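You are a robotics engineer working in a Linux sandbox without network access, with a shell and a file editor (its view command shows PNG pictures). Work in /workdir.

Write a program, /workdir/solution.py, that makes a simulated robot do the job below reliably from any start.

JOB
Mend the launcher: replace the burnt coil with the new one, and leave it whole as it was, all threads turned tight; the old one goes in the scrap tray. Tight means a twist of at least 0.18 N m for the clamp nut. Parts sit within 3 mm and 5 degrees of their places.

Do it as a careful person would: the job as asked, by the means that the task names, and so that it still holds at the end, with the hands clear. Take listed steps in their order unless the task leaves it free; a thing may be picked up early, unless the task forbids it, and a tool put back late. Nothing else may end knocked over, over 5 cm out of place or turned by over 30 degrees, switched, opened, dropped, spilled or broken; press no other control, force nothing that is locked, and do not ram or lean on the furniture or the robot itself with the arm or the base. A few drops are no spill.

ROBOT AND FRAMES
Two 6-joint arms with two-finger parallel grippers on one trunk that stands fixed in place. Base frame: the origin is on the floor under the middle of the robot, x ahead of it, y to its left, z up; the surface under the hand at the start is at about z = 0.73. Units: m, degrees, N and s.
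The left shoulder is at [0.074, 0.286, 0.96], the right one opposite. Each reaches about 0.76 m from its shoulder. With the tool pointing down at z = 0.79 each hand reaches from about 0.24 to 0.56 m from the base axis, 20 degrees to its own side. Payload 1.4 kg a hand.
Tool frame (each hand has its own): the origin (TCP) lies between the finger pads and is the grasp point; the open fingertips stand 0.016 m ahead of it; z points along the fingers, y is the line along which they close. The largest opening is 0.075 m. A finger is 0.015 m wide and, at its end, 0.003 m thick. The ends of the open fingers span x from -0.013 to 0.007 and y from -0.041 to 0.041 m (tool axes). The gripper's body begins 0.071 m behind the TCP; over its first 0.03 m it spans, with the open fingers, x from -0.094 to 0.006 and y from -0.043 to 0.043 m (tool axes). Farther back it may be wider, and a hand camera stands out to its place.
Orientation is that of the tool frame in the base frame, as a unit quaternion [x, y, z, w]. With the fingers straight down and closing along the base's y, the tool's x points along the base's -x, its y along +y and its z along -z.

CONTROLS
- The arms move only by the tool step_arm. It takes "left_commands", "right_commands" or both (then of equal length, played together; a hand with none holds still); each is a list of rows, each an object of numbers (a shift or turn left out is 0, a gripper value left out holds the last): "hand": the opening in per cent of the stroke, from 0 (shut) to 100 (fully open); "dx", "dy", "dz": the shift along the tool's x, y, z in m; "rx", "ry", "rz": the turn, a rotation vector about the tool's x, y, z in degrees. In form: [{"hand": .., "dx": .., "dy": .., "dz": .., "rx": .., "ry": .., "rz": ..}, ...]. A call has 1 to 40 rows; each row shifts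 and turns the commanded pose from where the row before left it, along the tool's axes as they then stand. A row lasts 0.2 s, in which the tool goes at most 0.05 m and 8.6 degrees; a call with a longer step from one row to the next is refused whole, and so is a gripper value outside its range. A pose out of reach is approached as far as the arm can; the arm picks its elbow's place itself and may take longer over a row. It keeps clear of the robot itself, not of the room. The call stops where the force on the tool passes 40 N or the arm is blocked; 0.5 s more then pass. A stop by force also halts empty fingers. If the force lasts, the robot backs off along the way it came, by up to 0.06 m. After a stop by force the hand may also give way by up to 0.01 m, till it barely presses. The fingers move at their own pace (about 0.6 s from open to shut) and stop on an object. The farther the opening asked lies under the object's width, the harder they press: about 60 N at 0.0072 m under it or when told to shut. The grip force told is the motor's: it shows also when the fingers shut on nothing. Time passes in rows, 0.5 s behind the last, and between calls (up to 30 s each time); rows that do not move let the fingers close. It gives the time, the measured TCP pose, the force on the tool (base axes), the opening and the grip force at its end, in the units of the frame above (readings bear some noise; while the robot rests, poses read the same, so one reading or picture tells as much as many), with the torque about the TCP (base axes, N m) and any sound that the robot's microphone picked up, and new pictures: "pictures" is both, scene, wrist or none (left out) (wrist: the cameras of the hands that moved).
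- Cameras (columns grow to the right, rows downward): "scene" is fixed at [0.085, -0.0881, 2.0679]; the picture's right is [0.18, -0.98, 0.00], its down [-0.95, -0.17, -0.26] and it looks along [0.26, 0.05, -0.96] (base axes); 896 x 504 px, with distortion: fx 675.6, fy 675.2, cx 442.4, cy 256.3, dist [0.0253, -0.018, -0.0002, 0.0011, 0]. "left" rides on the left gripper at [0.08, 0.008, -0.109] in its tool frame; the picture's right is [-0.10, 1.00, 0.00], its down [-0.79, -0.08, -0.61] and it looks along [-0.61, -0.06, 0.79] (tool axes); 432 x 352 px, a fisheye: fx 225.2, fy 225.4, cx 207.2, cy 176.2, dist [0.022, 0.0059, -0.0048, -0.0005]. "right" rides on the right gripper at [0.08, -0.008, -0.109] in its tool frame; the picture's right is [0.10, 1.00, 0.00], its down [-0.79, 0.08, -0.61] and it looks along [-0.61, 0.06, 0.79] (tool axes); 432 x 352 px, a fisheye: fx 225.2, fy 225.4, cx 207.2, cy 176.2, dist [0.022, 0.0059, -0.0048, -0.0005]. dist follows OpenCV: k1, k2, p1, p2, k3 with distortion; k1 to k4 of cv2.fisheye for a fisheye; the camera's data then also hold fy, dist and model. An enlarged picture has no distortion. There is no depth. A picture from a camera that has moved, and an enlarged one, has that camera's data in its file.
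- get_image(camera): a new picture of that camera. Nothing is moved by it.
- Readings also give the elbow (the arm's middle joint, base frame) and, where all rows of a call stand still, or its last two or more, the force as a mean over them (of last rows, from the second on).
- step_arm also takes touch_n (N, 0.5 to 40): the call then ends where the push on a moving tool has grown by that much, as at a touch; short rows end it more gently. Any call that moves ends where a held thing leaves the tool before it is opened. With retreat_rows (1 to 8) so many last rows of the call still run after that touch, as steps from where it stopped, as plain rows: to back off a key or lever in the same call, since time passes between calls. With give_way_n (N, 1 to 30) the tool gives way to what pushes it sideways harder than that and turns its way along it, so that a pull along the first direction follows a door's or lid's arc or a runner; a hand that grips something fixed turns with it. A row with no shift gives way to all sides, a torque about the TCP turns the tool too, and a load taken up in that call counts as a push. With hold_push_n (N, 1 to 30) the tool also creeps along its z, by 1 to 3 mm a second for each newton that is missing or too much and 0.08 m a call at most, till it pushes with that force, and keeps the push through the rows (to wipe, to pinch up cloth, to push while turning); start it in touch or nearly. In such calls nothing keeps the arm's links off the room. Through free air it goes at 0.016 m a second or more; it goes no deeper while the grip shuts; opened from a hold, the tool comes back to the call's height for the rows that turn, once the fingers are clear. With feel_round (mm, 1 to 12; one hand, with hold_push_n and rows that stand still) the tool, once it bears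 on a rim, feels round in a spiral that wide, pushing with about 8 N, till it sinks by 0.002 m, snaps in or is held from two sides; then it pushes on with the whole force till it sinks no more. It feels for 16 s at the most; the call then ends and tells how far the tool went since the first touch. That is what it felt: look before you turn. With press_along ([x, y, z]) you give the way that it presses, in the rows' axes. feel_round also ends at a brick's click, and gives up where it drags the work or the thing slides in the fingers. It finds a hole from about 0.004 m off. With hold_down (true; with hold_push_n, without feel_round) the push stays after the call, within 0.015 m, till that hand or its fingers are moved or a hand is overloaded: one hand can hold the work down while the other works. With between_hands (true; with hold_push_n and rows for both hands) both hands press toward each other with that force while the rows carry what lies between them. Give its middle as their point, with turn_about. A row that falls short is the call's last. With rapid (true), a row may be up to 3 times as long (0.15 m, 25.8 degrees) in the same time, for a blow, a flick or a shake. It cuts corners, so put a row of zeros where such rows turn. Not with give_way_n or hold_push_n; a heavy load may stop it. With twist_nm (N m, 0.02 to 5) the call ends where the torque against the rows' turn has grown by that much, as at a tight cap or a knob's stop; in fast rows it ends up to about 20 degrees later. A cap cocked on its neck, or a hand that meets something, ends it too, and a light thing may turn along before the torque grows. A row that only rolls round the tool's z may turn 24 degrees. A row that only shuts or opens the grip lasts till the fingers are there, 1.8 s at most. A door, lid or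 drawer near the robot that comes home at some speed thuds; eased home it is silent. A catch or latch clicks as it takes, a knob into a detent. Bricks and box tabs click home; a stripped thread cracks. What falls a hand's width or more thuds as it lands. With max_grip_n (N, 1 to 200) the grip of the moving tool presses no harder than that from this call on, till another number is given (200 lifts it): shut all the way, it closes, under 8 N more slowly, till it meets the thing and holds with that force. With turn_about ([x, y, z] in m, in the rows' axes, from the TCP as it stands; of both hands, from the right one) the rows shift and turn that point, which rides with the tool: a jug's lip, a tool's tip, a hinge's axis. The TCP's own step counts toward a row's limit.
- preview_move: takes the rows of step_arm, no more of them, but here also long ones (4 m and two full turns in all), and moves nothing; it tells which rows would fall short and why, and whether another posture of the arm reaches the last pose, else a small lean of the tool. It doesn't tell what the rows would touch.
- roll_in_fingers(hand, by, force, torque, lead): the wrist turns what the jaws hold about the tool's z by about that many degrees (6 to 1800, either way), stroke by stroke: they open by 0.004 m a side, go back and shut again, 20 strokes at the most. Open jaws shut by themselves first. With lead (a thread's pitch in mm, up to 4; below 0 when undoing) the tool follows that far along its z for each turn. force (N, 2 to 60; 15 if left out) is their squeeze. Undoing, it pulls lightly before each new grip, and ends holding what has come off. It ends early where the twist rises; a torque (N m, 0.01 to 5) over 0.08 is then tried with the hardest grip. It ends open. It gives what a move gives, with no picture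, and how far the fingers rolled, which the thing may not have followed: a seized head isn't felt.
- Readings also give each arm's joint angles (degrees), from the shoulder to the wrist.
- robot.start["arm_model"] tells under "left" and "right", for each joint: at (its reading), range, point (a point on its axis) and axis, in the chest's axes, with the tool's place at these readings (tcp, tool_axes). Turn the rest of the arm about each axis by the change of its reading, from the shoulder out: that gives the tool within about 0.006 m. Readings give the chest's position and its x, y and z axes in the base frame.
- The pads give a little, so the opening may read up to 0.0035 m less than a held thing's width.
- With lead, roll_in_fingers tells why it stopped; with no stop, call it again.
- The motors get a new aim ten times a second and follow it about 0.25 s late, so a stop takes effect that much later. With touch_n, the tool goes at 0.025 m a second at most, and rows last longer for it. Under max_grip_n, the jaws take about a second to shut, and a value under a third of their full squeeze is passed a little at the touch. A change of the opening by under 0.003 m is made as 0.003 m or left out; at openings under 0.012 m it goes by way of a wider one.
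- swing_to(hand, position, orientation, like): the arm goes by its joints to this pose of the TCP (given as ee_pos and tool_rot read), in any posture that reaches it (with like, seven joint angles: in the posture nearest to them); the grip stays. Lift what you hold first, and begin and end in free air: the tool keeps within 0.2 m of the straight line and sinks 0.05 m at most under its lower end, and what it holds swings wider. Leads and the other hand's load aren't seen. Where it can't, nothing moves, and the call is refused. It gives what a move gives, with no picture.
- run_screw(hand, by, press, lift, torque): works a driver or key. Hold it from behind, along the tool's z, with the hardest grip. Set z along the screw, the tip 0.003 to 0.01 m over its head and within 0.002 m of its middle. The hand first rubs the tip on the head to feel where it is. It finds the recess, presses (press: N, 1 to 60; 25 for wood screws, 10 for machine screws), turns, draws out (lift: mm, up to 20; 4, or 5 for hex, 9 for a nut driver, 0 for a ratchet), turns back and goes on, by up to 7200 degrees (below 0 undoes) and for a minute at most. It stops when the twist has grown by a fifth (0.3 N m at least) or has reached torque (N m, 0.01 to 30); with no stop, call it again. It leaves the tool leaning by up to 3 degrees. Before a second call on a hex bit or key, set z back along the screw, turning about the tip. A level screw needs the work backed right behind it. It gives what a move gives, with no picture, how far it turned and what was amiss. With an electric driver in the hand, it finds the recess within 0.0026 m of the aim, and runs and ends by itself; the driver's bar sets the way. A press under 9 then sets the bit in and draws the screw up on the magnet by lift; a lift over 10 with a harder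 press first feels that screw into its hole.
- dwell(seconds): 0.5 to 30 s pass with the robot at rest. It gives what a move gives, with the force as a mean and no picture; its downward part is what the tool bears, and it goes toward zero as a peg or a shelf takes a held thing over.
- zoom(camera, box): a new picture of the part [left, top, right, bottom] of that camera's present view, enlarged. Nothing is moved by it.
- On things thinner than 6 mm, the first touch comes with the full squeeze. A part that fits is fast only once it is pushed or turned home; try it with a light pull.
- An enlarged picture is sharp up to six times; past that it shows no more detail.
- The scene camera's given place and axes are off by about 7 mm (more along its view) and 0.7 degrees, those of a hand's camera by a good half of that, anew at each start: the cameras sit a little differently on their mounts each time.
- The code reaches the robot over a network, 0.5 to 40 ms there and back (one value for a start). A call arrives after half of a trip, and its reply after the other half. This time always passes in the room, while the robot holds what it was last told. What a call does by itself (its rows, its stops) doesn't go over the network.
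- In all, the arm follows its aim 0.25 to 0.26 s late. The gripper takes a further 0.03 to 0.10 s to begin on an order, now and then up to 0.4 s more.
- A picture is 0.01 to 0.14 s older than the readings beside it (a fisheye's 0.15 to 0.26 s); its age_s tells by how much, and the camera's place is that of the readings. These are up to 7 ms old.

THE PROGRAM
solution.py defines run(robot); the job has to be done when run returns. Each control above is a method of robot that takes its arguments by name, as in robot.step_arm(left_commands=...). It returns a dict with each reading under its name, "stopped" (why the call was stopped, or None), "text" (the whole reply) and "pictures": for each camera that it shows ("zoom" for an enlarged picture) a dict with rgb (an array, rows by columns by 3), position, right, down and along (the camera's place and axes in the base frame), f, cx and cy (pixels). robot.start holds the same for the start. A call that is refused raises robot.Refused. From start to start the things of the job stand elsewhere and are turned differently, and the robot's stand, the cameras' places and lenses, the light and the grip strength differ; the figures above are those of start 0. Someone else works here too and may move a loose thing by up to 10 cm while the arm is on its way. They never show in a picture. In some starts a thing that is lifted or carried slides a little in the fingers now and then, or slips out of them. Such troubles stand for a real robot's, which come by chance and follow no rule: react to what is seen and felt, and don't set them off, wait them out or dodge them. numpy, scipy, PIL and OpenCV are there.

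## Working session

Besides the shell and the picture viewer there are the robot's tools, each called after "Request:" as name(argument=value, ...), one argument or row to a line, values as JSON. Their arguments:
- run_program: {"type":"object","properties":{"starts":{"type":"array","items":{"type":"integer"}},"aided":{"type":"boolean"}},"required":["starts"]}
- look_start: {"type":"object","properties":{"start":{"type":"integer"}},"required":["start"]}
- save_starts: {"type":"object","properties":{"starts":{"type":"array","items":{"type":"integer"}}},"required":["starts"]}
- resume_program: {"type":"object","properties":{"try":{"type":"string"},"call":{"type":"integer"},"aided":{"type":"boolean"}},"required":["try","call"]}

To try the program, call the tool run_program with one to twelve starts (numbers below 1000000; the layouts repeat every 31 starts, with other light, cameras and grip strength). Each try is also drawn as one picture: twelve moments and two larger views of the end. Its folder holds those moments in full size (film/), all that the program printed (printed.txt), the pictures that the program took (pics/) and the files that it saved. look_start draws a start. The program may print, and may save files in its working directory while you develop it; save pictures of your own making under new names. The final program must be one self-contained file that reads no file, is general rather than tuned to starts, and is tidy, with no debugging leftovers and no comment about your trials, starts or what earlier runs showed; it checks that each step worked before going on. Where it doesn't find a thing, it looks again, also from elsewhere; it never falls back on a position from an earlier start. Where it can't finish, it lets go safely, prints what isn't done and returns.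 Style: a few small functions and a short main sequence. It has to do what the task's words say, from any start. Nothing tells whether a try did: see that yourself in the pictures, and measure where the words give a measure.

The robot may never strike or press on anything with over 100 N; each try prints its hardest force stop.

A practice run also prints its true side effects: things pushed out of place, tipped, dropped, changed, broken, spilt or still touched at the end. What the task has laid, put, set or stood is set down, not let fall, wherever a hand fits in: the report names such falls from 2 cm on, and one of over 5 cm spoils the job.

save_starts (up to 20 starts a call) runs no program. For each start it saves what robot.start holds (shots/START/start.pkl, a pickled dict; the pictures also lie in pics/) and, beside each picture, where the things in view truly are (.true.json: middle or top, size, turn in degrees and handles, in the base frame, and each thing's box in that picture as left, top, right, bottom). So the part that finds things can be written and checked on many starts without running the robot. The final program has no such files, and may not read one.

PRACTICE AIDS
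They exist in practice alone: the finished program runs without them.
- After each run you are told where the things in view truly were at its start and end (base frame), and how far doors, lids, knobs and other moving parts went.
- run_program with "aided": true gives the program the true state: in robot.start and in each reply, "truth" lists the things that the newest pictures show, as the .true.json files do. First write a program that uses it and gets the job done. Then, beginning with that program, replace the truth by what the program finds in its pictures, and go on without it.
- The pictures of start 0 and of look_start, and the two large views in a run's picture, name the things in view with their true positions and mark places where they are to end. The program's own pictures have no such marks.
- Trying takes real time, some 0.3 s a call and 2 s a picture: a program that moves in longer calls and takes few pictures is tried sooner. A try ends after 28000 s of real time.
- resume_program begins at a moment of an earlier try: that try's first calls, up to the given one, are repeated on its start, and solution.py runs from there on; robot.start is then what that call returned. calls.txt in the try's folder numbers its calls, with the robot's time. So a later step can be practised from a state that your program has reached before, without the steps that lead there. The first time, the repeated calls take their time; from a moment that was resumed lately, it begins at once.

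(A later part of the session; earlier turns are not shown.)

Request:
run_program(
  starts=[126,127,128,130,131,133,135,136,137,138,140,142],
)

```text
start 126: the program ran to its end; ended at 1473 s after 904 calls; force stops 0; side effects: none; picture: runs/029_start126/film.png
truly, at the start (base frame, m): new coil middle [0.318, -0.108, 0.755], turned 47.0 degrees; clamp bridge middle [0.46, -0.17, 0.802], turned -90.0 degrees; clamp nut middle [0.414, -0.17, 0.804], turned -90.0 degrees; clamp nut middle [0.506, -0.17, 0.804], turned -90.0 degrees; burnt coil middle [0.46, -0.17, 0.765], turned -90.0 degrees; scrap tray top [0.404, 0.078, 0.736], turned -70.0 degrees; scrap tray middle [0.404, 0.078, 0.746], turned -70.0 degrees; launcher base middle [0.46, -0.17, 0.768], turned -90.0 degrees; blue plug middle [0.242, 0.249, 0.738], turned 179.0 degrees; red plug middle [0.285, 0.264, 0.738], turned 179.0 degrees; yellow plug middle [0.201, 0.267, 0.738], turned 1.0 degrees; can capacitor middle [0.512, -0.503, 0.767], turned -120.0 degrees; black plug middle [0.33, 0.409, 0.738], turned 1.0 degrees; leaflet middle [0.704, -0.146, 0.863], turned -87.0 degrees; can capacitor middle [0.598, -0.507, 0.767], turned -50.0 degrees; can capacitor middle [0.512, -0.579, 0.767], turned -65.0 degrees
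truly, at the end (base frame, m): new coil middle [0.46, -0.17, 0.765], turned 90.0 degrees; clamp bridge middle [0.461, -0.17, 0.802], turned -90.0 degrees; clamp nut middle [0.414, -0.17, 0.804], turned 144.0 degrees; clamp nut middle [0.506, -0.17, 0.804], turned 46.0 degrees; burnt coil middle [0.41, 0.083, 0.759], turned -72.0 degrees; scrap tray top [0.404, 0.078, 0.736], turned -70.0 degrees; black plug middle [0.33, 0.409, 0.738], turned 1.0 degrees; red plug middle [0.285, 0.264, 0.738], turned 179.0 degrees; yellow plug middle [0.201, 0.267, 0.738], turned 1.0 degrees; blue plug middle [0.242, 0.249, 0.738], turned 179.0 degrees; can capacitor middle [0.512, -0.503, 0.767], turned -120.0 degrees; black bus bar middle [0.44, -0.65, 0.745], turned 89.0 degrees; can capacitor middle [0.512, -0.579, 0.767], turned -65.0 degrees; launcher base middle [0.46, -0.17, 0.768], turned -90.0 degrees; can capacitor middle [0.598, -0.507, 0.767], turned -50.0 degrees; scrap tray middle [0.404, 0.078, 0.746], turned -70.0 degrees
The launcher is mended.

start 127: the program ran to its end; ended at 1535 s after 978 calls; force stops 0; side effects: none; picture: runs/029_start127/film.png
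truly, at the start (base frame, m): new coil middle [0.369, -0.238, 0.755], turned -44.0 degrees; clamp bridge middle [0.51, -0.17, 0.802], turned -90.0 degrees; clamp nut middle [0.464, -0.17, 0.804], turned -90.0 degrees; clamp nut middle [0.556, -0.17, 0.804], turned -90.0 degrees; burnt coil middle [0.51, -0.17, 0.765], turned -90.0 degrees; scrap tray top [0.526, 0.087, 0.736], turned -85.0 degrees; blue plug middle [0.292, 0.249, 0.738], turned 179.0 degrees; yellow plug middle [0.251, 0.267, 0.738], turned 1.0 degrees; red plug middle [0.335, 0.264, 0.738], turned 179.0 degrees; launcher base middle [0.51, -0.17, 0.768], turned -90.0 degrees; scrap tray middle [0.526, 0.087, 0.746], turned -85.0 degrees; can capacitor middle [0.562, -0.503, 0.767], turned -120.0 degrees
truly, at the end (base frame, m): new coil middle [0.51, -0.17, 0.765], turned -90.0 degrees; clamp bridge middle [0.511, -0.17, 0.802], turned -90.0 degrees; clamp nut middle [0.464, -0.17, 0.804], turned -158.0 degrees; clamp nut middle [0.556, -0.17, 0.804], turned -127.0 degrees; burnt coil middle [0.529, 0.092, 0.759], turned -46.0 degrees; scrap tray top [0.526, 0.087, 0.736], turned -85.0 degrees; black plug middle [0.38, 0.409, 0.738], turned 1.0 degrees; yellow plug middle [0.251, 0.267, 0.738], turned 1.0 degrees; blue plug middle [0.292, 0.249, 0.738], turned 179.0 degrees; red plug middle [0.335, 0.264, 0.738], turned 179.0 degrees; can capacitor middle [0.562, -0.503, 0.767], turned -120.0 degrees; black bus bar middle [0.49, -0.65, 0.745], turned 89.0 degrees; can capacitor middle [0.562, -0.579, 0.767], turned -65.0 degrees; launcher base middle [0.51, -0.17, 0.768], turned -90.0 degrees
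Trying again: the right arm: stopped in row 5 (right hand): the held thing left the tool.
Trying again: the clamp bridge is not where it was.
The launcher is mended.

start 128: the program ran to its end; ended at 1572 s after 991 calls; force stops 0; side effects: none; picture: runs/029_start128/film.png
truly, at the start (base frame, m): new coil middle [0.423, 0.15, 0.755], turned -139.0 degrees; clamp bridge middle [0.46, -0.02, 0.802], turned -90.0 degrees; clamp nut middle [0.414, -0.02, 0.804], turned -90.0 degrees; clamp nut middle [0.506, -0.02, 0.804], turned -90.0 degrees; burnt coil middle [0.46, -0.02, 0.765], turned -90.0 degrees; scrap tray top [0.281, 0.11, 0.736], turned -142.0 degrees; scrap tray middle [0.281, 0.11, 0.746], turned -142.0 degrees; launcher base middle [0.46, -0.02, 0.768], turned -90.0 degrees; blue plug middle [0.242, 0.399, 0.738], turned 179.0 degrees; red plug middle [0.285, 0.414, 0.738], turned 179.0 degrees; yellow plug middle [0.201, 0.417, 0.738], turned 1.0 degrees; can capacitor middle [0.512, -0.353, 0.767], turned -120.0 degrees; can capacitor middle [0.512, -0.429, 0.767], turned -65.0 degrees; can capacitor middle [0.598, -0.357, 0.767], turned -50.0 degrees
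truly, at the end (base frame, m): new coil middle [0.46, -0.02, 0.765], turned -90.0 degrees; clamp bridge middle [0.461, -0.02, 0.802], turned -90.0 degrees; clamp nut middle [0.414, -0.02, 0.804], turned -55.0 degrees; clamp nut middle [0.506, -0.02, 0.804], turned -80.0 degrees; burnt coil middle [0.279, 0.112, 0.759], turned 45.0 degrees; scrap tray top [0.281, 0.11, 0.736], turned -142.0 degrees; blue plug middle [0.242, 0.399, 0.738], turned 179.0 degrees; red plug middle [0.285, 0.414, 0.738], turned 179.0 degrees; yellow plug middle [0.201, 0.417, 0.738], turned 1.0 degrees; black plug middle [0.33, 0.559, 0.738], turned 1.0 degrees; black bus bar middle [0.44, -0.5, 0.745], turned 89.0 degrees; can capacitor middle [0.512, -0.429, 0.767], turned -65.0 degrees; can capacitor middle [0.512, -0.353, 0.767], turned -120.0 degrees; scrap tray middle [0.281, 0.11, 0.746], turned -142.0 degrees; can capacitor middle [0.597, -0.427, 0.767], turned -102.0 degrees; can capacitor middle [0.598, -0.357, 0.767], turned -50.0 degrees
The launcher is mended.

start 130: the program ran to its end; ended at 1636 s after 1052 calls; force stops 0; side effects: none; picture: runs/029_start130/film.png
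truly, at the start (base frame, m): new coil middle [0.4, -0.201, 0.755], turned -40.0 degrees; clamp bridge middle [0.51, -0.17, 0.802], turned -90.0 degrees; clamp nut middle [0.464, -0.17, 0.804], turned -90.0 degrees; clamp nut middle [0.556, -0.17, 0.804], turned -90.0 degrees; burnt coil middle [0.51, -0.17, 0.765], turned -90.0 degrees; scrap tray top [0.325, 0.001, 0.736], turned -147.0 degrees; scrap tray middle [0.325, 0.001, 0.746], turned -147.0 degrees; blue plug middle [0.292, 0.249, 0.738], turned 179.0 degrees; launcher base middle [0.51, -0.17, 0.768], turned -90.0 degrees; yellow plug middle [0.251, 0.267, 0.738], turned 1.0 degrees; red plug middle [0.335, 0.264, 0.738], turned 179.0 degrees; can capacitor middle [0.562, -0.503, 0.767], turned -120.0 degrees; can capacitor middle [0.562, -0.579, 0.767], turned -65.0 degrees; can capacitor middle [0.648, -0.507, 0.767], turned -50.0 degrees; black bus bar middle [0.49, -0.65, 0.745], turned 89.0 degrees
truly, at the end (base frame, m): new coil middle [0.51, -0.17, 0.765], turned -90.0 degrees; clamp bridge middle [0.51, -0.17, 0.802], turned -90.0 degrees; clamp nut middle [0.464, -0.17, 0.804], turned -169.0 degrees; clamp nut middle [0.556, -0.17, 0.804], turned 27.0 degrees; burnt coil middle [0.329, 0.006, 0.759], turned -48.0 degrees; scrap tray top [0.325, 0.001, 0.736], turned -147.0 degrees; black plug middle [0.38, 0.409, 0.738], turned 1.0 degrees; yellow plug middle [0.251, 0.267, 0.738], turned 1.0 degrees; blue plug middle [0.292, 0.249, 0.738], turned 179.0 degrees; red plug middle [0.335, 0.264, 0.738], turned 179.0 degrees; can capacitor middle [0.562, -0.503, 0.767], turned -120.0 degrees; black bus bar middle [0.49, -0.65, 0.745], turned 89.0 degrees; can capacitor middle [0.562, -0.579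, 0.767], turned -65.0 degrees; launcher base middle [0.51, -0.17, 0.768], turned -90.0 degrees
Trying again: the right arm: stopped in row 5 (right hand): the held thing left the tool.
Trying again: the right arm: stopped (right hand): the held thing left the tool.
Trying again: the clamp bridge is not where it was.
Trying again: the right arm: stopped in row 22 (right hand): the held thing left the tool.
The launcher is mended.

start 131: the program ran to its end; ended at 1463 s after 937 calls; force stops 0; side effects: none; picture: runs/029_start131/film.png
truly, at the start (base frame, m): new coil middle [0.326, -0.119, 0.755], turned 5.0 degrees; clamp bridge middle [0.46, -0.12, 0.802], turned -90.0 degrees; clamp nut middle [0.414, -0.12, 0.804], turned -90.0 degrees; clamp nut middle [0.506, -0.12, 0.804], turned -90.0 degrees; burnt coil middle [0.46, -0.12, 0.765], turned -90.0 degrees; scrap tray top [0.364, 0.088, 0.736], turned 23.0 degrees; scrap tray middle [0.364, 0.088, 0.746], turned 23.0 degrees; launcher base middle [0.46, -0.12, 0.768], turned -90.0 degrees; blue plug middle [0.242, 0.299, 0.738], turned 179.0 degrees; red plug middle [0.285, 0.314, 0.738], turned 179.0 degrees; yellow plug middle [0.201, 0.317, 0.738], turned 1.0 degrees; can capacitor middle [0.512, -0.453, 0.767], turned -120.0 degrees; can capacitor middle [0.512, -0.529, 0.767], turned -65.0 degrees; can capacitor middle [0.598, -0.457, 0.767], turned -50.0 degrees
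truly, at the end (base frame, m): new coil middle [0.46, -0.12, 0.765], turned -90.0 degrees; clamp bridge middle [0.461, -0.119, 0.802], turned -90.0 degrees; clamp nut middle [0.414, -0.12, 0.804], turned 77.0 degrees; clamp nut middle [0.506, -0.12, 0.804], turned -16.0 degrees; burnt coil middle [0.366, 0.09, 0.759], turned -72.0 degrees; scrap tray top [0.364, 0.088, 0.736], turned 23.0 degrees; black plug middle [0.33, 0.459, 0.738], turned 1.0 degrees; red plug middle [0.285, 0.314, 0.738], turned 179.0 degrees; yellow plug middle [0.201, 0.317, 0.738], turned 1.0 degrees; blue plug middle [0.242, 0.299, 0.738], turned 179.0 degrees; can capacitor middle [0.512, -0.453, 0.767], turned -120.0 degrees; black bus bar middle [0.44, -0.6, 0.745], turned 89.0 degrees; can capacitor middle [0.512, -0.529, 0.767], turned -65.0 degrees; can capacitor middle [0.598, -0.457, 0.767], turned -50.0 degrees; scrap tray middle [0.364, 0.088, 0.746], turned 23.0 degrees; can capacitor middle [0.597, -0.527, 0.767], turned -102.0 degrees
The launcher is mended.

start 133: the program ran to its end; ended at 1497 s after 913 calls; force stops 0; side effects: none; picture: runs/029_start133/film.png
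truly, at the start (base frame, m): new coil middle [0.326, -0.029, 0.755], turned 60.0 degrees; clamp bridge middle [0.46, -0.17, 0.802], turned -90.0 degrees; clamp nut middle [0.414, -0.17, 0.804], turned -90.0 degrees; clamp nut middle [0.506, -0.17, 0.804], turned -90.0 degrees; burnt coil middle [0.46, -0.17, 0.765], turned -90.0 degrees; scrap tray top [0.439, 0.069, 0.736], turned -78.0 degrees; launcher base middle [0.46, -0.17, 0.768], turned -90.0 degrees; scrap tray middle [0.439, 0.069, 0.746], turned -78.0 degrees; blue plug middle [0.242, 0.249, 0.738], turned 179.0 degrees; red plug middle [0.285, 0.264, 0.738], turned 179.0 degrees; yellow plug middle [0.201, 0.267, 0.738], turned 1.0 degrees; can capacitor middle [0.512, -0.503, 0.767], turned -120.0 degrees; can capacitor middle [0.598, -0.507, 0.767], turned -50.0 degrees; can capacitor middle [0.512, -0.579, 0.767], turned -65.0 degrees; black plug middle [0.33, 0.409, 0.738], turned 1.0 degrees
truly, at the end (base frame, m): new coil middle [0.46, -0.169, 0.765], turned 90.0 degrees; clamp bridge middle [0.461, -0.17, 0.802], turned -90.0 degrees; clamp nut middle [0.414, -0.17, 0.804], turned 143.0 degrees; clamp nut middle [0.506, -0.17, 0.804], turned -145.0 degrees; burnt coil middle [0.444, 0.072, 0.759], turned -72.0 degrees; scrap tray top [0.439, 0.069, 0.736], turned -78.0 degrees; black plug middle [0.33, 0.409, 0.738], turned 1.0 degrees; red plug middle [0.285, 0.264, 0.738], turned 179.0 degrees; yellow plug middle [0.201, 0.267, 0.738], turned 1.0 degrees; blue plug middle [0.242, 0.249, 0.738], turned 179.0 degrees; can capacitor middle [0.512, -0.503, 0.767], turned -120.0 degrees; black bus bar middle [0.44, -0.65, 0.745], turned 89.0 degrees; can capacitor middle [0.512, -0.579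, 0.767], turned -65.0 degrees; launcher base middle [0.46, -0.17, 0.768], turned -90.0 degrees; can capacitor middle [0.598, -0.507, 0.767], turned -50.0 degrees; can capacitor middle [0.597, -0.577, 0.767], turned -102.0 degrees
The launcher is mended.

start 135: the program ran to its end; ended at 1589 s after 962 calls; force stops 0; side effects: none; picture: runs/029_start135/film.png
truly, at the start (base frame, m): new coil middle [0.358, -0.097, 0.755], turned -129.0 degrees; clamp bridge middle [0.51, -0.22, 0.802], turned -90.0 degrees; clamp nut middle [0.464, -0.22, 0.804], turned -90.0 degrees; clamp nut middle [0.556, -0.22, 0.804], turned -90.0 degrees; burnt coil middle [0.51, -0.22, 0.765], turned -90.0 degrees; scrap tray top [0.529, -0.013, 0.736], turned -68.0 degrees; blue plug middle [0.292, 0.199, 0.738], turned 179.0 degrees; launcher base middle [0.51, -0.22, 0.768], turned -90.0 degrees; yellow plug middle [0.251, 0.217, 0.738], turned 1.0 degrees; red plug middle [0.335, 0.214, 0.738], turned 179.0 degrees; scrap tray middle [0.529, -0.013, 0.746], turned -68.0 degrees; black plug middle [0.38, 0.359, 0.738], turned 1.0 degrees; can capacitor middle [0.562, -0.553, 0.767], turned -120.0 degrees
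truly, at the end (base frame, m): new coil middle [0.509, -0.22, 0.765], turned -90.0 degrees; clamp bridge middle [0.51, -0.221, 0.802], turned -90.0 degrees; clamp nut middle [0.463, -0.22, 0.804], turned -111.0 degrees; clamp nut middle [0.555, -0.221, 0.804], turned -31.0 degrees; burnt coil middle [0.53, -0.01, 0.759], turned -68.0 degrees; scrap tray top [0.529, -0.013, 0.736], turned -68.0 degrees; black plug middle [0.38, 0.359, 0.738], turned 1.0 degrees; yellow plug middle [0.251, 0.217, 0.738], turned 1.0 degrees; red plug middle [0.335, 0.214, 0.738], turned 179.0 degrees; blue plug middle [0.292, 0.199, 0.738], turned 179.0 degrees; launcher base middle [0.509, -0.22, 0.768], turned -90.0 degrees; can capacitor middle [0.562, -0.553, 0.767], turned -120.0 degrees; black bus bar middle [0.49, -0.7, 0.745], turned 89.0 degrees; can capacitor middle [0.562, -0.629, 0.767], turned -65.0 degrees
Trying again: the right arm: stopped in row 19 (right hand): the held thing left the tool.
The launcher is mended.

start 136: the program ran to its end; ended at 1555 s after 943 calls; force stops 0; side effects: none; picture: runs/029_start136/film.png
truly, at the start (base frame, m): new coil middle [0.313, -0.07, 0.755], turned -35.0 degrees; clamp bridge middle [0.51, -0.22, 0.802], turned -90.0 degrees; clamp nut middle [0.464, -0.22, 0.804], turned -90.0 degrees; clamp nut middle [0.556, -0.22, 0.804], turned -90.0 degrees; burnt coil middle [0.51, -0.22, 0.765], turned -90.0 degrees; scrap tray top [0.553, -0.025, 0.736], turned -100.0 degrees; blue plug middle [0.292, 0.199, 0.738], turned 179.0 degrees; yellow plug middle [0.251, 0.217, 0.738], turned 1.0 degrees; red plug middle [0.335, 0.214, 0.738], turned 179.0 degrees; launcher base middle [0.51, -0.22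, 0.768], turned -90.0 degrees; scrap tray middle [0.553, -0.025, 0.746], turned -100.0 degrees; black plug middle [0.38, 0.359, 0.738], turned 1.0 degrees; can capacitor middle [0.562, -0.553, 0.767], turned -120.0 degrees
truly, at the end (base frame, m): new coil middle [0.507, -0.221, 0.765], turned -91.0 degrees; clamp bridge middle [0.508, -0.22, 0.802], turned -91.0 degrees; clamp nut middle [0.461, -0.22, 0.804], turned -97.0 degrees; clamp nut middle [0.553, -0.221, 0.804], turned 120.0 degrees; burnt coil middle [0.556, -0.025, 0.759], turned -74.0 degrees; scrap tray top [0.553, -0.025, 0.736], turned -100.0 degrees; black plug middle [0.38, 0.359, 0.738], turned 1.0 degrees; yellow plug middle [0.251, 0.217, 0.738], turned 1.0 degrees; red plug middle [0.335, 0.214, 0.738], turned 179.0 degrees; blue plug middle [0.292, 0.199, 0.738], turned 179.0 degrees; launcher base middle [0.507, -0.22, 0.768], turned -91.0 degrees; can capacitor middle [0.562, -0.553, 0.767], turned -120.0 degrees; black bus bar middle [0.49, -0.7, 0.745], turned 89.0 degrees
Trying again: the right arm: stopped in row 20 (right hand): the held thing left the tool.
The launcher is mended.

start 137: the program ran to its end; ended at 1447 s after 925 calls; force stops 0; side effects: none; picture: runs/029_start137/film.png
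truly, at the start (base frame, m): new coil middle [0.322, 0.008, 0.755], turned -143.0 degrees; clamp bridge middle [0.46, -0.12, 0.802], turned -90.0 degrees; clamp nut middle [0.414, -0.12, 0.804], turned -90.0 degrees; clamp nut middle [0.506, -0.12, 0.804], turned -90.0 degrees; burnt coil middle [0.46, -0.12, 0.765], turned -90.0 degrees; scrap tray top [0.448, 0.12, 0.736], turned -113.0 degrees; scrap tray middle [0.448, 0.12, 0.746], turned -113.0 degrees; blue plug middle [0.242, 0.299, 0.738], turned 179.0 degrees; red plug middle [0.285, 0.314, 0.738], turned 179.0 degrees; yellow plug middle [0.201, 0.317, 0.738], turned 1.0 degrees; launcher base middle [0.46, -0.12, 0.768], turned -90.0 degrees; can capacitor middle [0.512, -0.453, 0.767], turned -120.0 degrees; black plug middle [0.33, 0.459, 0.738], turned 1.0 degrees; can capacitor middle [0.512, -0.529, 0.767], turned -65.0 degrees; can capacitor middle [0.598, -0.457, 0.767], turned -50.0 degrees
truly, at the end (base frame, m): new coil middle [0.46, -0.12, 0.765], turned -90.0 degrees; clamp bridge middle [0.461, -0.12, 0.802], turned -90.0 degrees; clamp nut middle [0.414, -0.12, 0.804], turned -94.0 degrees; clamp nut middle [0.506, -0.12, 0.804], turned -22.0 degrees; burnt coil middle [0.45, 0.123, 0.759], turned -71.0 degrees; scrap tray top [0.448, 0.12, 0.736], turned -113.0 degrees; black plug middle [0.33, 0.459, 0.738], turned 1.0 degrees; red plug middle [0.285, 0.314, 0.738], turned 179.0 degrees; yellow plug middle [0.201, 0.317, 0.738], turned 1.0 degrees; blue plug middle [0.242, 0.299, 0.738], turned 179.0 degrees; can capacitor middle [0.512, -0.453, 0.767], turned -120.0 degrees; black bus bar middle [0.44, -0.6, 0.745], turned 89.0 degrees; can capacitor middle [0.512, -0.529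, 0.767], turned -65.0 degrees; can capacitor middle [0.598, -0.457, 0.767], turned -50.0 degrees; can capacitor middle [0.597, -0.527, 0.767], turned -102.0 degrees; scrap tray middle [0.448, 0.12, 0.746], turned -113.0 degrees
The launcher is mended.

start 138: the program ran to its end; ended at 1501 s after 913 calls; force stops 0; side effects: none; picture: runs/029_start138/film.png
truly, at the start (base frame, m): new coil middle [0.331, 0.08, 0.755], turned 130.0 degrees; clamp bridge middle [0.46, -0.12, 0.802], turned -90.0 degrees; clamp nut middle [0.414, -0.12, 0.804], turned -90.0 degrees; clamp nut middle [0.506, -0.12, 0.804], turned -90.0 degrees; burnt coil middle [0.46, -0.12, 0.765], turned -90.0 degrees; scrap tray top [0.526, 0.129, 0.736], turned -75.0 degrees; launcher base middle [0.46, -0.12, 0.768], turned -90.0 degrees; can capacitor middle [0.512, -0.453, 0.767], turned -120.0 degrees; blue plug middle [0.242, 0.299, 0.738], turned 179.0 degrees; red plug middle [0.285, 0.314, 0.738], turned 179.0 degrees; scrap tray middle [0.526, 0.129, 0.746], turned -75.0 degrees; yellow plug middle [0.201, 0.317, 0.738], turned 1.0 degrees; can capacitor middle [0.598, -0.457, 0.767], turned -50.0 degrees; can capacitor middle [0.512, -0.529, 0.767], turned -65.0 degrees; leaflet middle [0.726, -0.15, 0.863], turned -89.0 degrees; black bus bar middle [0.44, -0.6, 0.745], turned 89.0 degrees
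truly, at the end (base frame, m): new coil middle [0.46, -0.12, 0.765], turned 90.0 degrees; clamp bridge middle [0.46, -0.121, 0.802], turned -90.0 degrees; clamp nut middle [0.414, -0.12, 0.804], turned 69.0 degrees; clamp nut middle [0.506, -0.12, 0.804], turned 144.0 degrees; burnt coil middle [0.533, 0.136, 0.759], turned -45.0 degrees; scrap tray top [0.527, 0.129, 0.736], turned -75.0 degrees; black plug middle [0.33, 0.459, 0.738], turned 1.0 degrees; red plug middle [0.285, 0.314, 0.738], turned 179.0 degrees; yellow plug middle [0.201, 0.317, 0.738], turned 1.0 degrees; blue plug middle [0.242, 0.299, 0.738], turned 179.0 degrees; can capacitor middle [0.512, -0.453, 0.767], turned -120.0 degrees; black bus bar middle [0.44, -0.6, 0.745], turned 89.0 degrees; can capacitor middle [0.512, -0.529, 0.767], turned -65.0 degrees; can capacitor middle [0.598, -0.457, 0.767], turned -50.0 degrees; can capacitor middle [0.597, -0.527, 0.767], turned -102.0 degrees; launcher base middle [0.46, -0.12, 0.768], turned -90.0 degrees
The launcher is mended.

start 140: the program ran to its end; ended at 1496 s after 937 calls; force stops 0; side effects: none; picture: runs/029_start140/film.png
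truly, at the start (base frame, m): new coil middle [0.301, -0.006, 0.755], turned 157.0 degrees; clamp bridge middle [0.46, -0.12, 0.802], turned -90.0 degrees; clamp nut middle [0.414, -0.12, 0.804], turned -90.0 degrees; clamp nut middle [0.506, -0.12, 0.804], turned -90.0 degrees; burnt coil middle [0.46, -0.12, 0.765], turned -90.0 degrees; scrap tray top [0.527, 0.116, 0.736], turned -66.0 degrees; launcher base middle [0.46, -0.12, 0.768], turned -90.0 degrees; blue plug middle [0.242, 0.299, 0.738], turned 179.0 degrees; scrap tray middle [0.527, 0.116, 0.746], turned -66.0 degrees; red plug middle [0.285, 0.314, 0.738], turned 179.0 degrees; yellow plug middle [0.201, 0.317, 0.738], turned 1.0 degrees; can capacitor middle [0.512, -0.453, 0.767], turned -120.0 degrees
truly, at the end (base frame, m): new coil middle [0.46, -0.12, 0.765], turned 90.0 degrees; clamp bridge middle [0.461, -0.12, 0.802], turned -90.0 degrees; clamp nut middle [0.414, -0.12, 0.804], turned -107.0 degrees; clamp nut middle [0.506, -0.12, 0.804], turned -29.0 degrees; burnt coil middle [0.532, 0.123, 0.759], turned -45.0 degrees; scrap tray top [0.527, 0.116, 0.736], turned -66.0 degrees; black plug middle [0.33, 0.459, 0.738], turned 1.0 degrees; red plug middle [0.285, 0.314, 0.738], turned 179.0 degrees; yellow plug middle [0.201, 0.317, 0.738], turned 1.0 degrees; blue plug middle [0.242, 0.299, 0.738], turned 179.0 degrees; can capacitor middle [0.512, -0.453, 0.767], turned -120.0 degrees; black bus bar middle [0.44, -0.6, 0.745], turned 89.0 degrees; can capacitor middle [0.512, -0.529, 0.767], turned -65.0 degrees; can capacitor middle [0.598, -0.457, 0.767], turned -50.0 degrees; launcher base middle [0.46, -0.12, 0.768], turned -90.0 degrees
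Trying again: the new coil is not where it was.
The launcher is mended.

start 142: the program ran to its end; ended at 1504 s after 925 calls; force stops 0; side effects: none; picture: runs/029_start142/film.png
truly, at the start (base frame, m): new coil middle [0.297, -0.163, 0.755], turned -17.0 degrees; clamp bridge middle [0.46, -0.22, 0.802], turned -90.0 degrees; clamp nut middle [0.414, -0.22, 0.804], turned -90.0 degrees; clamp nut middle [0.506, -0.22, 0.804], turned -90.0 degrees; burnt coil middle [0.46, -0.22, 0.765], turned -90.0 degrees; scrap tray top [0.377, -0.019, 0.736], turned -98.0 degrees; scrap tray middle [0.377, -0.019, 0.746], turned -98.0 degrees; launcher base middle [0.46, -0.22, 0.768], turned -90.0 degrees; blue plug middle [0.242, 0.199, 0.738], turned 179.0 degrees; red plug middle [0.285, 0.214, 0.738], turned 179.0 degrees; yellow plug middle [0.201, 0.217, 0.738], turned 1.0 degrees; black plug middle [0.33, 0.359, 0.738], turned 1.0 degrees; can capacitor middle [0.512, -0.553, 0.767], turned -120.0 degrees
truly, at the end (base frame, m): new coil middle [0.46, -0.22, 0.765], turned -90.0 degrees; clamp bridge middle [0.46, -0.219, 0.802], turned -90.0 degrees; clamp nut middle [0.414, -0.22, 0.804], turned -97.0 degrees; clamp nut middle [0.506, -0.22, 0.804], turned -94.0 degrees; burnt coil middle [0.38, -0.018, 0.759], turned -73.0 degrees; scrap tray top [0.377, -0.019, 0.736], turned -98.0 degrees; black plug middle [0.33, 0.359, 0.738], turned 1.0 degrees; red plug middle [0.285, 0.214, 0.738], turned 179.0 degrees; yellow plug middle [0.201, 0.217, 0.738], turned 1.0 degrees; blue plug middle [0.242, 0.199, 0.738], turned 179.0 degrees; can capacitor middle [0.512, -0.553, 0.767], turned -120.0 degrees; launcher base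 middle [0.46, -0.22, 0.768], turned -90.0 degrees; can capacitor middle [0.512, -0.629, 0.767], turned -65.0 degrees; black bus bar middle [0.44, -0.7, 0.745], turned 89.0 degrees; can capacitor middle [0.598, -0.557, 0.767], turned -50.0 degrees
Trying again: the clamp bridge is not where it was.
The launcher is mended.
```

```bash
cd /workdir; for r in 027_start101 029_start127 029_start130 029_start135 029_start136; do echo == $r; grep -n -B3 -A12 "^PRINT.*left the tool" runs/$r/log.txt | grep -v "sync" | cut -c1-170; done
```

```text
== 027_start101
411-   [396] r t=690 n=0 p=[503.3 -68.3  67.8] h=-0 lag=[-2.  -2.3 -4.8 -0.5  0.6  0.1] f=[ 0.6 -0.1 -3.7] m=[-0.02 -0.01 -0.01] w=43.7 g=37.4 
412-bring[396] [299.8  60.8  26.6] h=-45 tilt=0.0
413-   [397] r t=694 n=19 p=[337.5  36.7 131.9] h=-36 lag=[ 41.4 -25.4  55.    0.3  -0.2   9. ] f=[-1.3 -2.8  0.8] m=[-0.01 -0.01  0.  ] w=16.1 g=0.0 stopped in row 13 (r
414:PRINT [397] Trying again: the right arm: stopped in row 13 (right hand): the held thing left the tool.
415-back_off[397]
416-   [398] r t=695 n=3 p=[337.9  36.4 132.3] h=-36 lag=[ 0.4 -0.3  0.4  0.   0.   0. ] f=[0.  0.4 0.2] m=[ 0.01 -0.02  0.01] w=0.0 g=45.7 
417-   [399] r t=696 n=4 p=[338.   35.3 153.9] h=-36 lag=[ 0.1 -1.  -3.3 -0.2  0.  -0.2] f=[ 0.5  0.  -1.4] m=[-0.02  0.02  0.  ] w=13.0 g=0.0 
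418-  see[401] burnt coil 0.33 g=19 d=[ 5.2  2.3  3.4 -2.  -0.4 97.8] at [345.9  37.8  26. ] h=62 tilt=1.8 f=632 0.7s 
419-   [402] r t=701 n=10 p=[368.1 -59.2 259.3] h=-0 lag=[-0.3  0.8  0.5 -0.  -0.3 -0.1] f=[-3.4 -2.  -2. ] m=[-0.01 -0.05 -0.02] w=13.0 g=0.0 
421-  see[405] launcher 0.90 g=1 d=[ 0.9 -1.2 -0.3 -0.   0.2 -0.1] at [509.5 -66.9  -0.3] h=-0 tilt=0.2 f=560 0.5s 
422-  see[406] burnt coil 0.43 g=19 d=[19.3 -9.   2.5  0.  -1.5 50.2] at [359.9  26.5  25.1] h=14 tilt=1.4 f=815 0.7s 
423-  wide[407] f=169
424-  see[408] burnt coil 0.79 g=18 d=[ 4.8 -3.6  2.   0.2  0.3 14.5] at [371.3  29.5  24.6] h=15 tilt=0.4 f=934 0.7s 
425-plan[408] burnt coil 
426- -> right hold 0 [299.8  60.8  26.6] h=-45 tilt=0.0 0.2s
== 029_start127
440-   [425] r t=693 n=0 p=[ 368.3 -242.    63. ] h=47 lag=[-2.  -0.5 -1.9 -0.   0.6 -0. ] f=[-0.1 -0.7 -3.1] m=[ 0.04 -0.01 -0.03] w=43.6 g=35.7 
441-bring[425] [ 512.1 -167.9   33.5] h=1 tilt=0.0
442-   [426] r t=695 n=20 p=[ 369.1 -242.   125.3] h=47 lag=[-141.2  -70.7   28.6    0.9    0.4   45.6] f=[-1.1 -0.4 -0.6] m=[-0.02 -0.03 -0.05] w=16.0 g=0.1 stopped in r
443:PRINT [426] Trying again: the right arm: stopped in row 5 (right hand): the held thing left the tool.
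444-back_off[426]
445-   [427] r t=696 n=3 p=[ 369.  -241.9  125.2] h=47 lag=[-0.1  0.1 -0.1  0.   0.   0. ] f=[-0.1  0.8  0.4] m=[ 0.01 -0.03  0.02] w=0.0 g=35.2 
446-   [428] r t=698 n=4 p=[ 368.9 -242.5  148.4] h=47 lag=[-0.3 -0.5 -1.8 -0.1  0.2 -0. ] f=[ 0.2  1.2 -1.9] m=[ 0.   -0.01 -0.01] w=12.8 g=0.0 
447-  see[430] new coil 0.86 g=19 d=[-5.5  3.9  1.6  0.1  0.  26.4] at [ 365.  -236.2   24.2] h=73 tilt=0.1 f=648 0.8s 
448-plan[430] new coil 
449- -> right hold 0 [ 512.1 -167.9   33.5] h=1 tilt=0.0 0.1s
450-approach[430] new coil 
451-   [431] r t=701 n=6 p=[ 363.5 -239.4   91.5] h=73 lag=[-0.4  0.5  0.2 -0.2  0.2 -0.1] f=[-0.8 -0.2  1.1] m=[-0.01  0.04 -0.01] w=12.8 g=0.2 
453-   [433] r t=703 n=0 p=[ 363.6 -239.8   91.3] h=73 lag=[-0.3  0.1 -0.  -0.3  0.3  0. ] f=[1.1 0.4 0.1] m=[ 0.    0.01 -0.02] w=57.2 g=0.1 
454-  see[435] new coil 0.87 g=19 d=[ 0.1  0.3 -0.5 -0.3  0.2  0.1] at [ 365.1 -235.9   23.7] h=73 tilt=0.4 f=672 0.6s 
455-   [436] r t=706 n=2 p=[ 362.8 -240.2   67.1] h=73 lag=[-1.4 -0.7  1.3  0.1 -0.  -0.1] f=[ 1.3 -0.6  1.3] m=[-0.05  0.04  0.  ] w=57.2 g=0.2 
== 029_start130
384-   [371] r t=654 n=0 p=[ 506.  -161.5   69. ] h=3 lag=[-3.1 -1.  -4.5 -0.1  0.7 -0.1] f=[-0.5  0.5 -2.5] m=[ 0.   -0.09 -0.01] w=43.9 g=33.2 
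385-bring[371] [316.1   4.5  26.6] h=45 tilt=0.0
386-   [372] r t=656 n=17 p=[ 481.7 -141.4  132.1] h=8 lag=[ 162.5 -154.4   54.9   -0.4    0.9  -37.2] f=[-1.2  1.   0.9] m=[0.02 0.04 0.  ] w=6.5 g=0.0 stopped in row 5 
387:PRINT [372] Trying again: the right arm: stopped in row 5 (right hand): the held thing left the tool.
388-back_off[372]
389-   [373] r t=657 n=3 p=[ 481.8 -141.6  132.2] h=8 lag=[ 0.1 -0.2  0.1  0.   0.   0. ] f=[ 1.2 -0.2  0.1] m=[ 0.02  0.01 -0.03] w=0.0 g=43.2 
390-   [374] r t=658 n=4 p=[ 481.6 -142.5  155. ] h=8 lag=[-0.3 -1.  -2.2 -0.   0.  -0.1] f=[ 1.2  0.9 -1.9] m=[ 0.01 -0.02 -0.03] w=13.0 g=0.2 
391-  see[376] burnt coil 0.25 g=19 d=[  3.9 -21.2   5.6  -1.1  -2.8   0.2] at [ 488.3 -162.5   28.2] h=8 tilt=3.0 f=650 0.8s 
392-   [377] r t=663 n=12 p=[ 459.3 -140.7  234.5] h=0 lag=[ 0.8 -0.8 -0.3 -0.2 -0.5  0.3] f=[-2.7 -0.4 -0.4] m=[-0.03  0.02  0.03] w=13.0 g=0.1 
394-  see[380] launcher 0.88 g=1 d=[ 0.2 -1.3  0.2  0.  -0.  -0. ] at [ 512.6 -161.     0.2] h=3 tilt=0.1 f=398 0.5s 
395-  see[381] burnt coil 0.37 g=19 d=[ 10.9 -19.5  18.5  -1.8  -9.1  -6.7] at [ 495.3 -160.8   41.1] h=1 tilt=9.3 f=1021 0.8s 
396-  see[382] burnt coil 0.77 g=1 d=[ 1.5  0.3  5.4 -0.6 11.6  0.8] at [ 513.9 -159.5   38.9] h=4 tilt=11.6 f=1198 0.3s 
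397-plan[382] burnt coil 
398- -> right hold 0 [316.1   4.5  26.6] h=45 tilt=0.0 0.1s
399-approach[382] burnt coil 
--
483-   [465] r t=745 n=0 p=[ 399.5 -198.5   62.3] h=53 lag=[-1.9 -0.4 -2.1 -0.   0.7 -0.1] f=[ 0.8  0.3 -3.5] m=[ 0.   -0.03  0.01] w=43.9 g=34.1 
484-bring[465] [ 512.4 -159.8   33.5] h=3 tilt=0.0
485-   [466] r t=749 n=18 p=[ 508.9 -158.3   96.8] h=3 lag=[-0.2  1.4  1.2  0.1  0.   0.4] f=[-1.   0.4  1.6] m=[-0.03  0.05  0.02] w=43.9 g=0.1 
486:PRINT [467] Trying again: the right arm: stopped (right hand): the held thing left the tool.
487-back_off[467]
488-   [468] r t=751 n=3 p=[ 509.4 -158.8   96.9] h=3 lag=[ 0.1 -0.2 -0.1 -0.1 -0.  -0.1] f=[ 1.6 -0.3 -1.4] m=[-0.01  0.04 -0.03] w=0.0 g=43.1 
489-   [469] r t=753 n=4 p=[ 509.4 -158.9  118.9] h=3 lag=[-0.  -0.1 -3.  -0.   0.  -0. ] f=[ 0.9 -0.6 -1.7] m=[-0.01 -0.05 -0.03] w=13.0 g=0.0 
490-  see[471] new coil 0.81 g=19 d=[ 0.6  0.3 16.6 -0.5 12.2 -0.6] at [ 513.2 -158.5   39.2] h=2 tilt=12.2 f=614 0.7s 
491-plan[471] new coil 
492- -> right hold 0 [ 512.4 -159.8   33.5] h=3 tilt=0.0 0.1s
493-approach[471] new coil 
494-   [472] r t=756 n=7 p=[ 515.1 -158.1  107.3] h=2 lag=[ 1.   0.4  0.7 -0.  -0.3  0.1] f=[-3.7 -1.1 -0.1] m=[-0.02 -0.03 -0.01] w=13.0 g=0.1 
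496-   [474] r t=758 n=0 p=[ 514.8 -157.9  107.1] h=2 lag=[ 0.7  0.6  0.5 -0.  -0.2 -0. ] f=[-4.  -1.8  0.6] m=[ 0.02  0.02 -0.01] w=57.1 g=0.1 
497-  see[476] launcher 0.94 g=1 d=[-0.3 -0.2 -0.1 -0.   0.1 -0.1] at [ 512.1 -160.    -0.1] h=3 tilt=0.1 f=229 0.5s 
498-  see[477] new coil 0.84 g=19 d=[ 0.1 -1.1 -1.  -0.2  0.4 -0.1] at [ 513.2 -159.6   38.2] h=2 tilt=12.7 f=687 0.7s 
--
808-   [783] r t=1187 n=26 p=[ 558.9 -161.4   85.1] h=96 lag=[ 0.1  0.   1.  -0.4 -0.3 -0.3] f=[-6.  -0.1 -0.3] m=[-0.02 -0.01 -0.01] w=40.3 g=0.0 
810-   [785] r t=1194 n=26 p=[ 572.1 -165.6   90. ] h=-37 lag=[ 16.3 -13.3   8.3  -4.1  -4.6  27.7] f=[-1.9 -0.9 -0.1] m=[-0.04 -0.05  0.  ] w=0.0 g=43.1 stopped in row 2
811:PRINT [785] Trying again: the right arm: stopped in row 22 (right hand): the held thing left the tool.
812-back_off[785]
813-   [786] r t=1195 n=3 p=[ 571.7 -165.3   89.9] h=-37 lag=[-0.4  0.3 -0.1 -0.   0.   0.1] f=[-0.2 -1.2  0.4] m=[ 0.   -0.02  0.01] w=0.0 g=42.9 
814-   [787] r t=1197 n=4 p=[ 570.1 -165.2  111.2] h=-36 lag=[-1.5  0.4 -3.7  0.2  0.3  0.1] f=[ 0.3  0.6 -1.5] m=[ 0.01  0.   -0.01] w=13.0 g=0.0 
815-reach_for_nut[787] clamp nut
816-  see[789] launcher 0.80 g=1 d=[-0.1  0.8  1.2  0.7  0.4  0.4] at [ 512.3 -159.     1.2] h=3 tilt=0.8 f=154 0.8s 
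817-   [790] r t=1201 n=8 p=[ 555.1 -153.2  110.1] h=-54 lag=[-1.   1.3  1.1  0.4  0.1  0.6] f=[-4.4 -2.6  0.1] m=[-0.04  0.03  0.03] w=13.0 g=0.0 
819-  see[793] launcher 0.81 g=1 d=[-0.1  0.4 -0.2 -0.2 -0.   0. ] at [ 512.3 -159.4   -0.2] h=3 tilt=0.2 f=158 0.5s 
820-   [794] r t=1209 n=25 p=[ 557.2 -161.5  110.5] h=76 lag=[-0.3 -0.3  1.5  0.1 -0.4 -0.2] f=[-5.4  0.  -0.5] m=[-0.03 -0.05 -0.03] w=13.0 g=0.0 
822-  see[797] launcher 0.90 g=1 d=[ 0.6 -0.6 -0.2 -0.1 -0.3 -0. ] at [ 513.  -160.4   -0.2] h=3 tilt=0.3 f=164 0.4s 
823-approach[797] clamp nut 
== 029_start135
857-   [836] r t=1421 n=30 p=[ 462.1 -227.1   84.7] h=100 lag=[ 0.1 -0.1  0.3 -0.3  0.  -0.4] f=[-4.1 -0.7  0.7] m=[ 0.01  0.   -0.03] w=40.2 g=0.1 
859-   [838] r t=1428 n=30 p=[ 478.6 -226.6   91.7] h=-16 lag=[17.5 -4.8  6.7 -3.6 -2.  72.9] f=[-0.2 -0.2  0.9] m=[-0.04 -0.04 -0.03] w=0.0 g=46.2 stopped in row 19 (rig
860:PRINT [838] Trying again: the right arm: stopped in row 19 (right hand): the held thing left the tool.
861-back_off[838]
862-   [839] r t=1429 n=3 p=[ 477.3 -226.6   91.3] h=-15 lag=[-1.3  0.  -0.4  0.   0.2  0.1] f=[ 0.2 -0.2  0.4] m=[-0.03 -0.03 -0.04] w=0.0 g=46.0 
863-   [840] r t=1431 n=4 p=[ 474.2 -226.5  113.2] h=-15 lag=[-3.1 -0.  -3.1  0.   0.7  0.1] f=[ 0.2 -0.7 -2.4] m=[-0.02 -0.02  0.02] w=13.0 g=0.2 
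864-reach_for_nut[840] clamp nut
865-  see[842] launcher 0.95 g=1 d=[-0.2  0.9  0.4  0.1 -0.1 -0. ] at [ 507.1 -223.5    0.4] h=-1 tilt=0.1 f=246 0.4s 
866-   [843] r t=1437 n=15 p=[ 457.9 -218.2  109.6] h=-79 lag=[-2.8  1.1  0.1  0.   0.5  0.6] f=[-2.4 -1.6  1.3] m=[-0.01  0.   -0.01] w=13.0 g=0.1 
868-  see[846] launcher 0.94 g=1 d=[-0.1 -0.3  0.7  0.2  0.2 -0.1] at [ 507.3 -224.7    0.7] h=-2 tilt=0.3 f=224 0.5s 
869-   [847] r t=1446 n=28 p=[ 460.4 -226.2  110.2] h=76 lag=[-0.1  0.7  0.7 -0.  -0.2 -0.2] f=[-0.9 -0.1 -0.4] m=[-0.01 -0.01 -0.01] w=13.0 g=0.1 
871-  see[850] launcher 0.87 g=1 d=[ 0.3 -0.7  0.6 -0.1  0.1 -0.3] at [ 507.7 -225.     0.6] h=-2 tilt=0.1 f=218 0.6s 
872-approach[850] clamp nut 
== 029_start136
835-   [815] r t=1387 n=30 p=[ 474.  -207.4   84.8] h=103 lag=[ 0.4 -0.3  0.4 -0.3 -0.1 -0.1] f=[-3.8  0.   0.5] m=[ 0.02 -0.03 -0.06] w=40.1 g=0.0 
837-   [817] r t=1394 n=30 p=[ 487.  -207.7   91. ] h=-19 lag=[ 17.4 -11.9  11.9  -7.8  -2.7  66.6] f=[-0.3 -0.4  0. ] m=[-0.04 -0.04  0.01] w=0.0 g=40.7 stopped in row 2
838:PRINT [817] Trying again: the right arm: stopped in row 20 (right hand): the held thing left the tool.
839-back_off[817]
840-   [818] r t=1395 n=3 p=[ 486.6 -207.5   90.8] h=-19 lag=[-0.4  0.3 -0.2  0.   0.1 -0. ] f=[-0.7 -0.4  0.8] m=[-0.04 -0.05 -0.01] w=0.0 g=40.7 
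841-   [819] r t=1396 n=4 p=[ 485.  -206.7  112.9] h=-19 lag=[-1.5  0.9 -3.1  0.   0.6  0.2] f=[ 0.1 -0.1 -1.6] m=[ 0.01 -0.02  0.01] w=13.0 g=0.1 
842-reach_for_nut[819] clamp nut
843-  see[821] launcher 0.94 g=1 d=[-2.8 -0.4  0.7 -0.1 -0.1 -0.9] at [ 515.8 -200.6    0.7] h=3 tilt=0.2 f=252 0.4s 
844-   [822] r t=1403 n=16 p=[ 468.9 -199.2  108.4] h=-76 lag=[-2.8  0.7 -1.4  0.   0.9  0.7] f=[ 0.1 -0.5 -0.4] m=[ 0.   -0.03 -0.01] w=13.0 g=0.0 
846-  see[825] launcher 0.93 g=1 d=[-1.4  0.1  1.1  0.3  0.4 -0.5] at [ 517.2 -200.2    1.1] h=3 tilt=0.4 f=230 0.6s 
847-   [826] r t=1412 n=29 p=[ 473.4 -207.4  110.1] h=78 lag=[ 1.4 -0.2  0.6 -0.3 -0.4 -0.3] f=[-0.8  0.1  0.4] m=[0.01 0.   0.02] w=13.0 g=0.0 
849-  see[829] launcher 0.94 g=1 d=[-1.  -0.9  0.9 -0.1  0.1 -0.8] at [ 517.5 -201.1    0.9] h=3 tilt=0.1 f=230 0.6s 
850-approach[829] clamp nut 
```

```bash
cd /workdir; ls runs/029_start130; for d in runs/0{14,15,16,17,18,19,20,21,22,23,24,25,27,29}_start*; do [ -f $d/log.txt ] && awk -v d=$d '/^(bring|grasp|unscrew|reach_for_nut|start_thread|release)/{last=$1" "$2" "$3} /^persist/{st=$2" "$3" "$4} /^PRINT.*(left the tool|not seen in the fingers|lost the)/{print d, st, "|", last, "|", $2}' $d/log.txt; done 2>/dev/null; grep -h "raised" runs/029_start126/log.txt | grep -- "->" | awk '{printf "%s ", $3}'; echo;  grep -h "raised" runs/029_start136/log.txt | grep -- "->" | awk '{printf "%s ", $3}'
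```

```text
calls.txt
film
film.png
log.pkl
log.txt
pics
printed.txt
solution.py
runs/016_start4 take_off clamp nut | unscrew[136] clamp nut | [178]
runs/016_start4 take_off clamp nut | unscrew[180] clamp nut | [254]
runs/020_start32 take_off clamp nut | reach_for_nut[139] clamp nut | [221]
runs/020_start36 scrap burnt coil | bring[352] [505.4 73.8 | [353]
runs/020_start4 take_off clamp nut | reach_for_nut[161] clamp nut | [219]
runs/027_start101 scrap burnt coil | bring[396] [299.8 60.8 | [397]
runs/029_start127 install new coil | bring[425] [ 512.1 | [426]
runs/029_start130 scrap burnt coil | bring[371] [316.1 4.5 | [372]
runs/029_start130 install new coil | bring[465] [ 512.4 | [467]
runs/029_start130 screw_on clamp nut | reach_for_nut[696] clamp nut | [785]
runs/029_start135 screw_on clamp nut | reach_for_nut[762] clamp nut | [838]
runs/029_start136 screw_on clamp nut | reach_for_nut[741] clamp nut | [817]
-0.46 0.84 2.12 3.68 5.07 -0.49 1.13 2.55 4.14 5.30 4.66 3.15 1.83 0.34 -0.82 5.64 4.11 2.66 1.01 -0.41 0.20 0.04 -0.06 -0.32 
0.50 1.27 3.11 4.61 -0.63 0.51 1.88 3.59 4.97 4.87 2.98 1.76 0.39 -0.81 5.27 3.86 2.54 0.90 0.25 -0.08 0.09 0.05 -0.44 -0.29 
```

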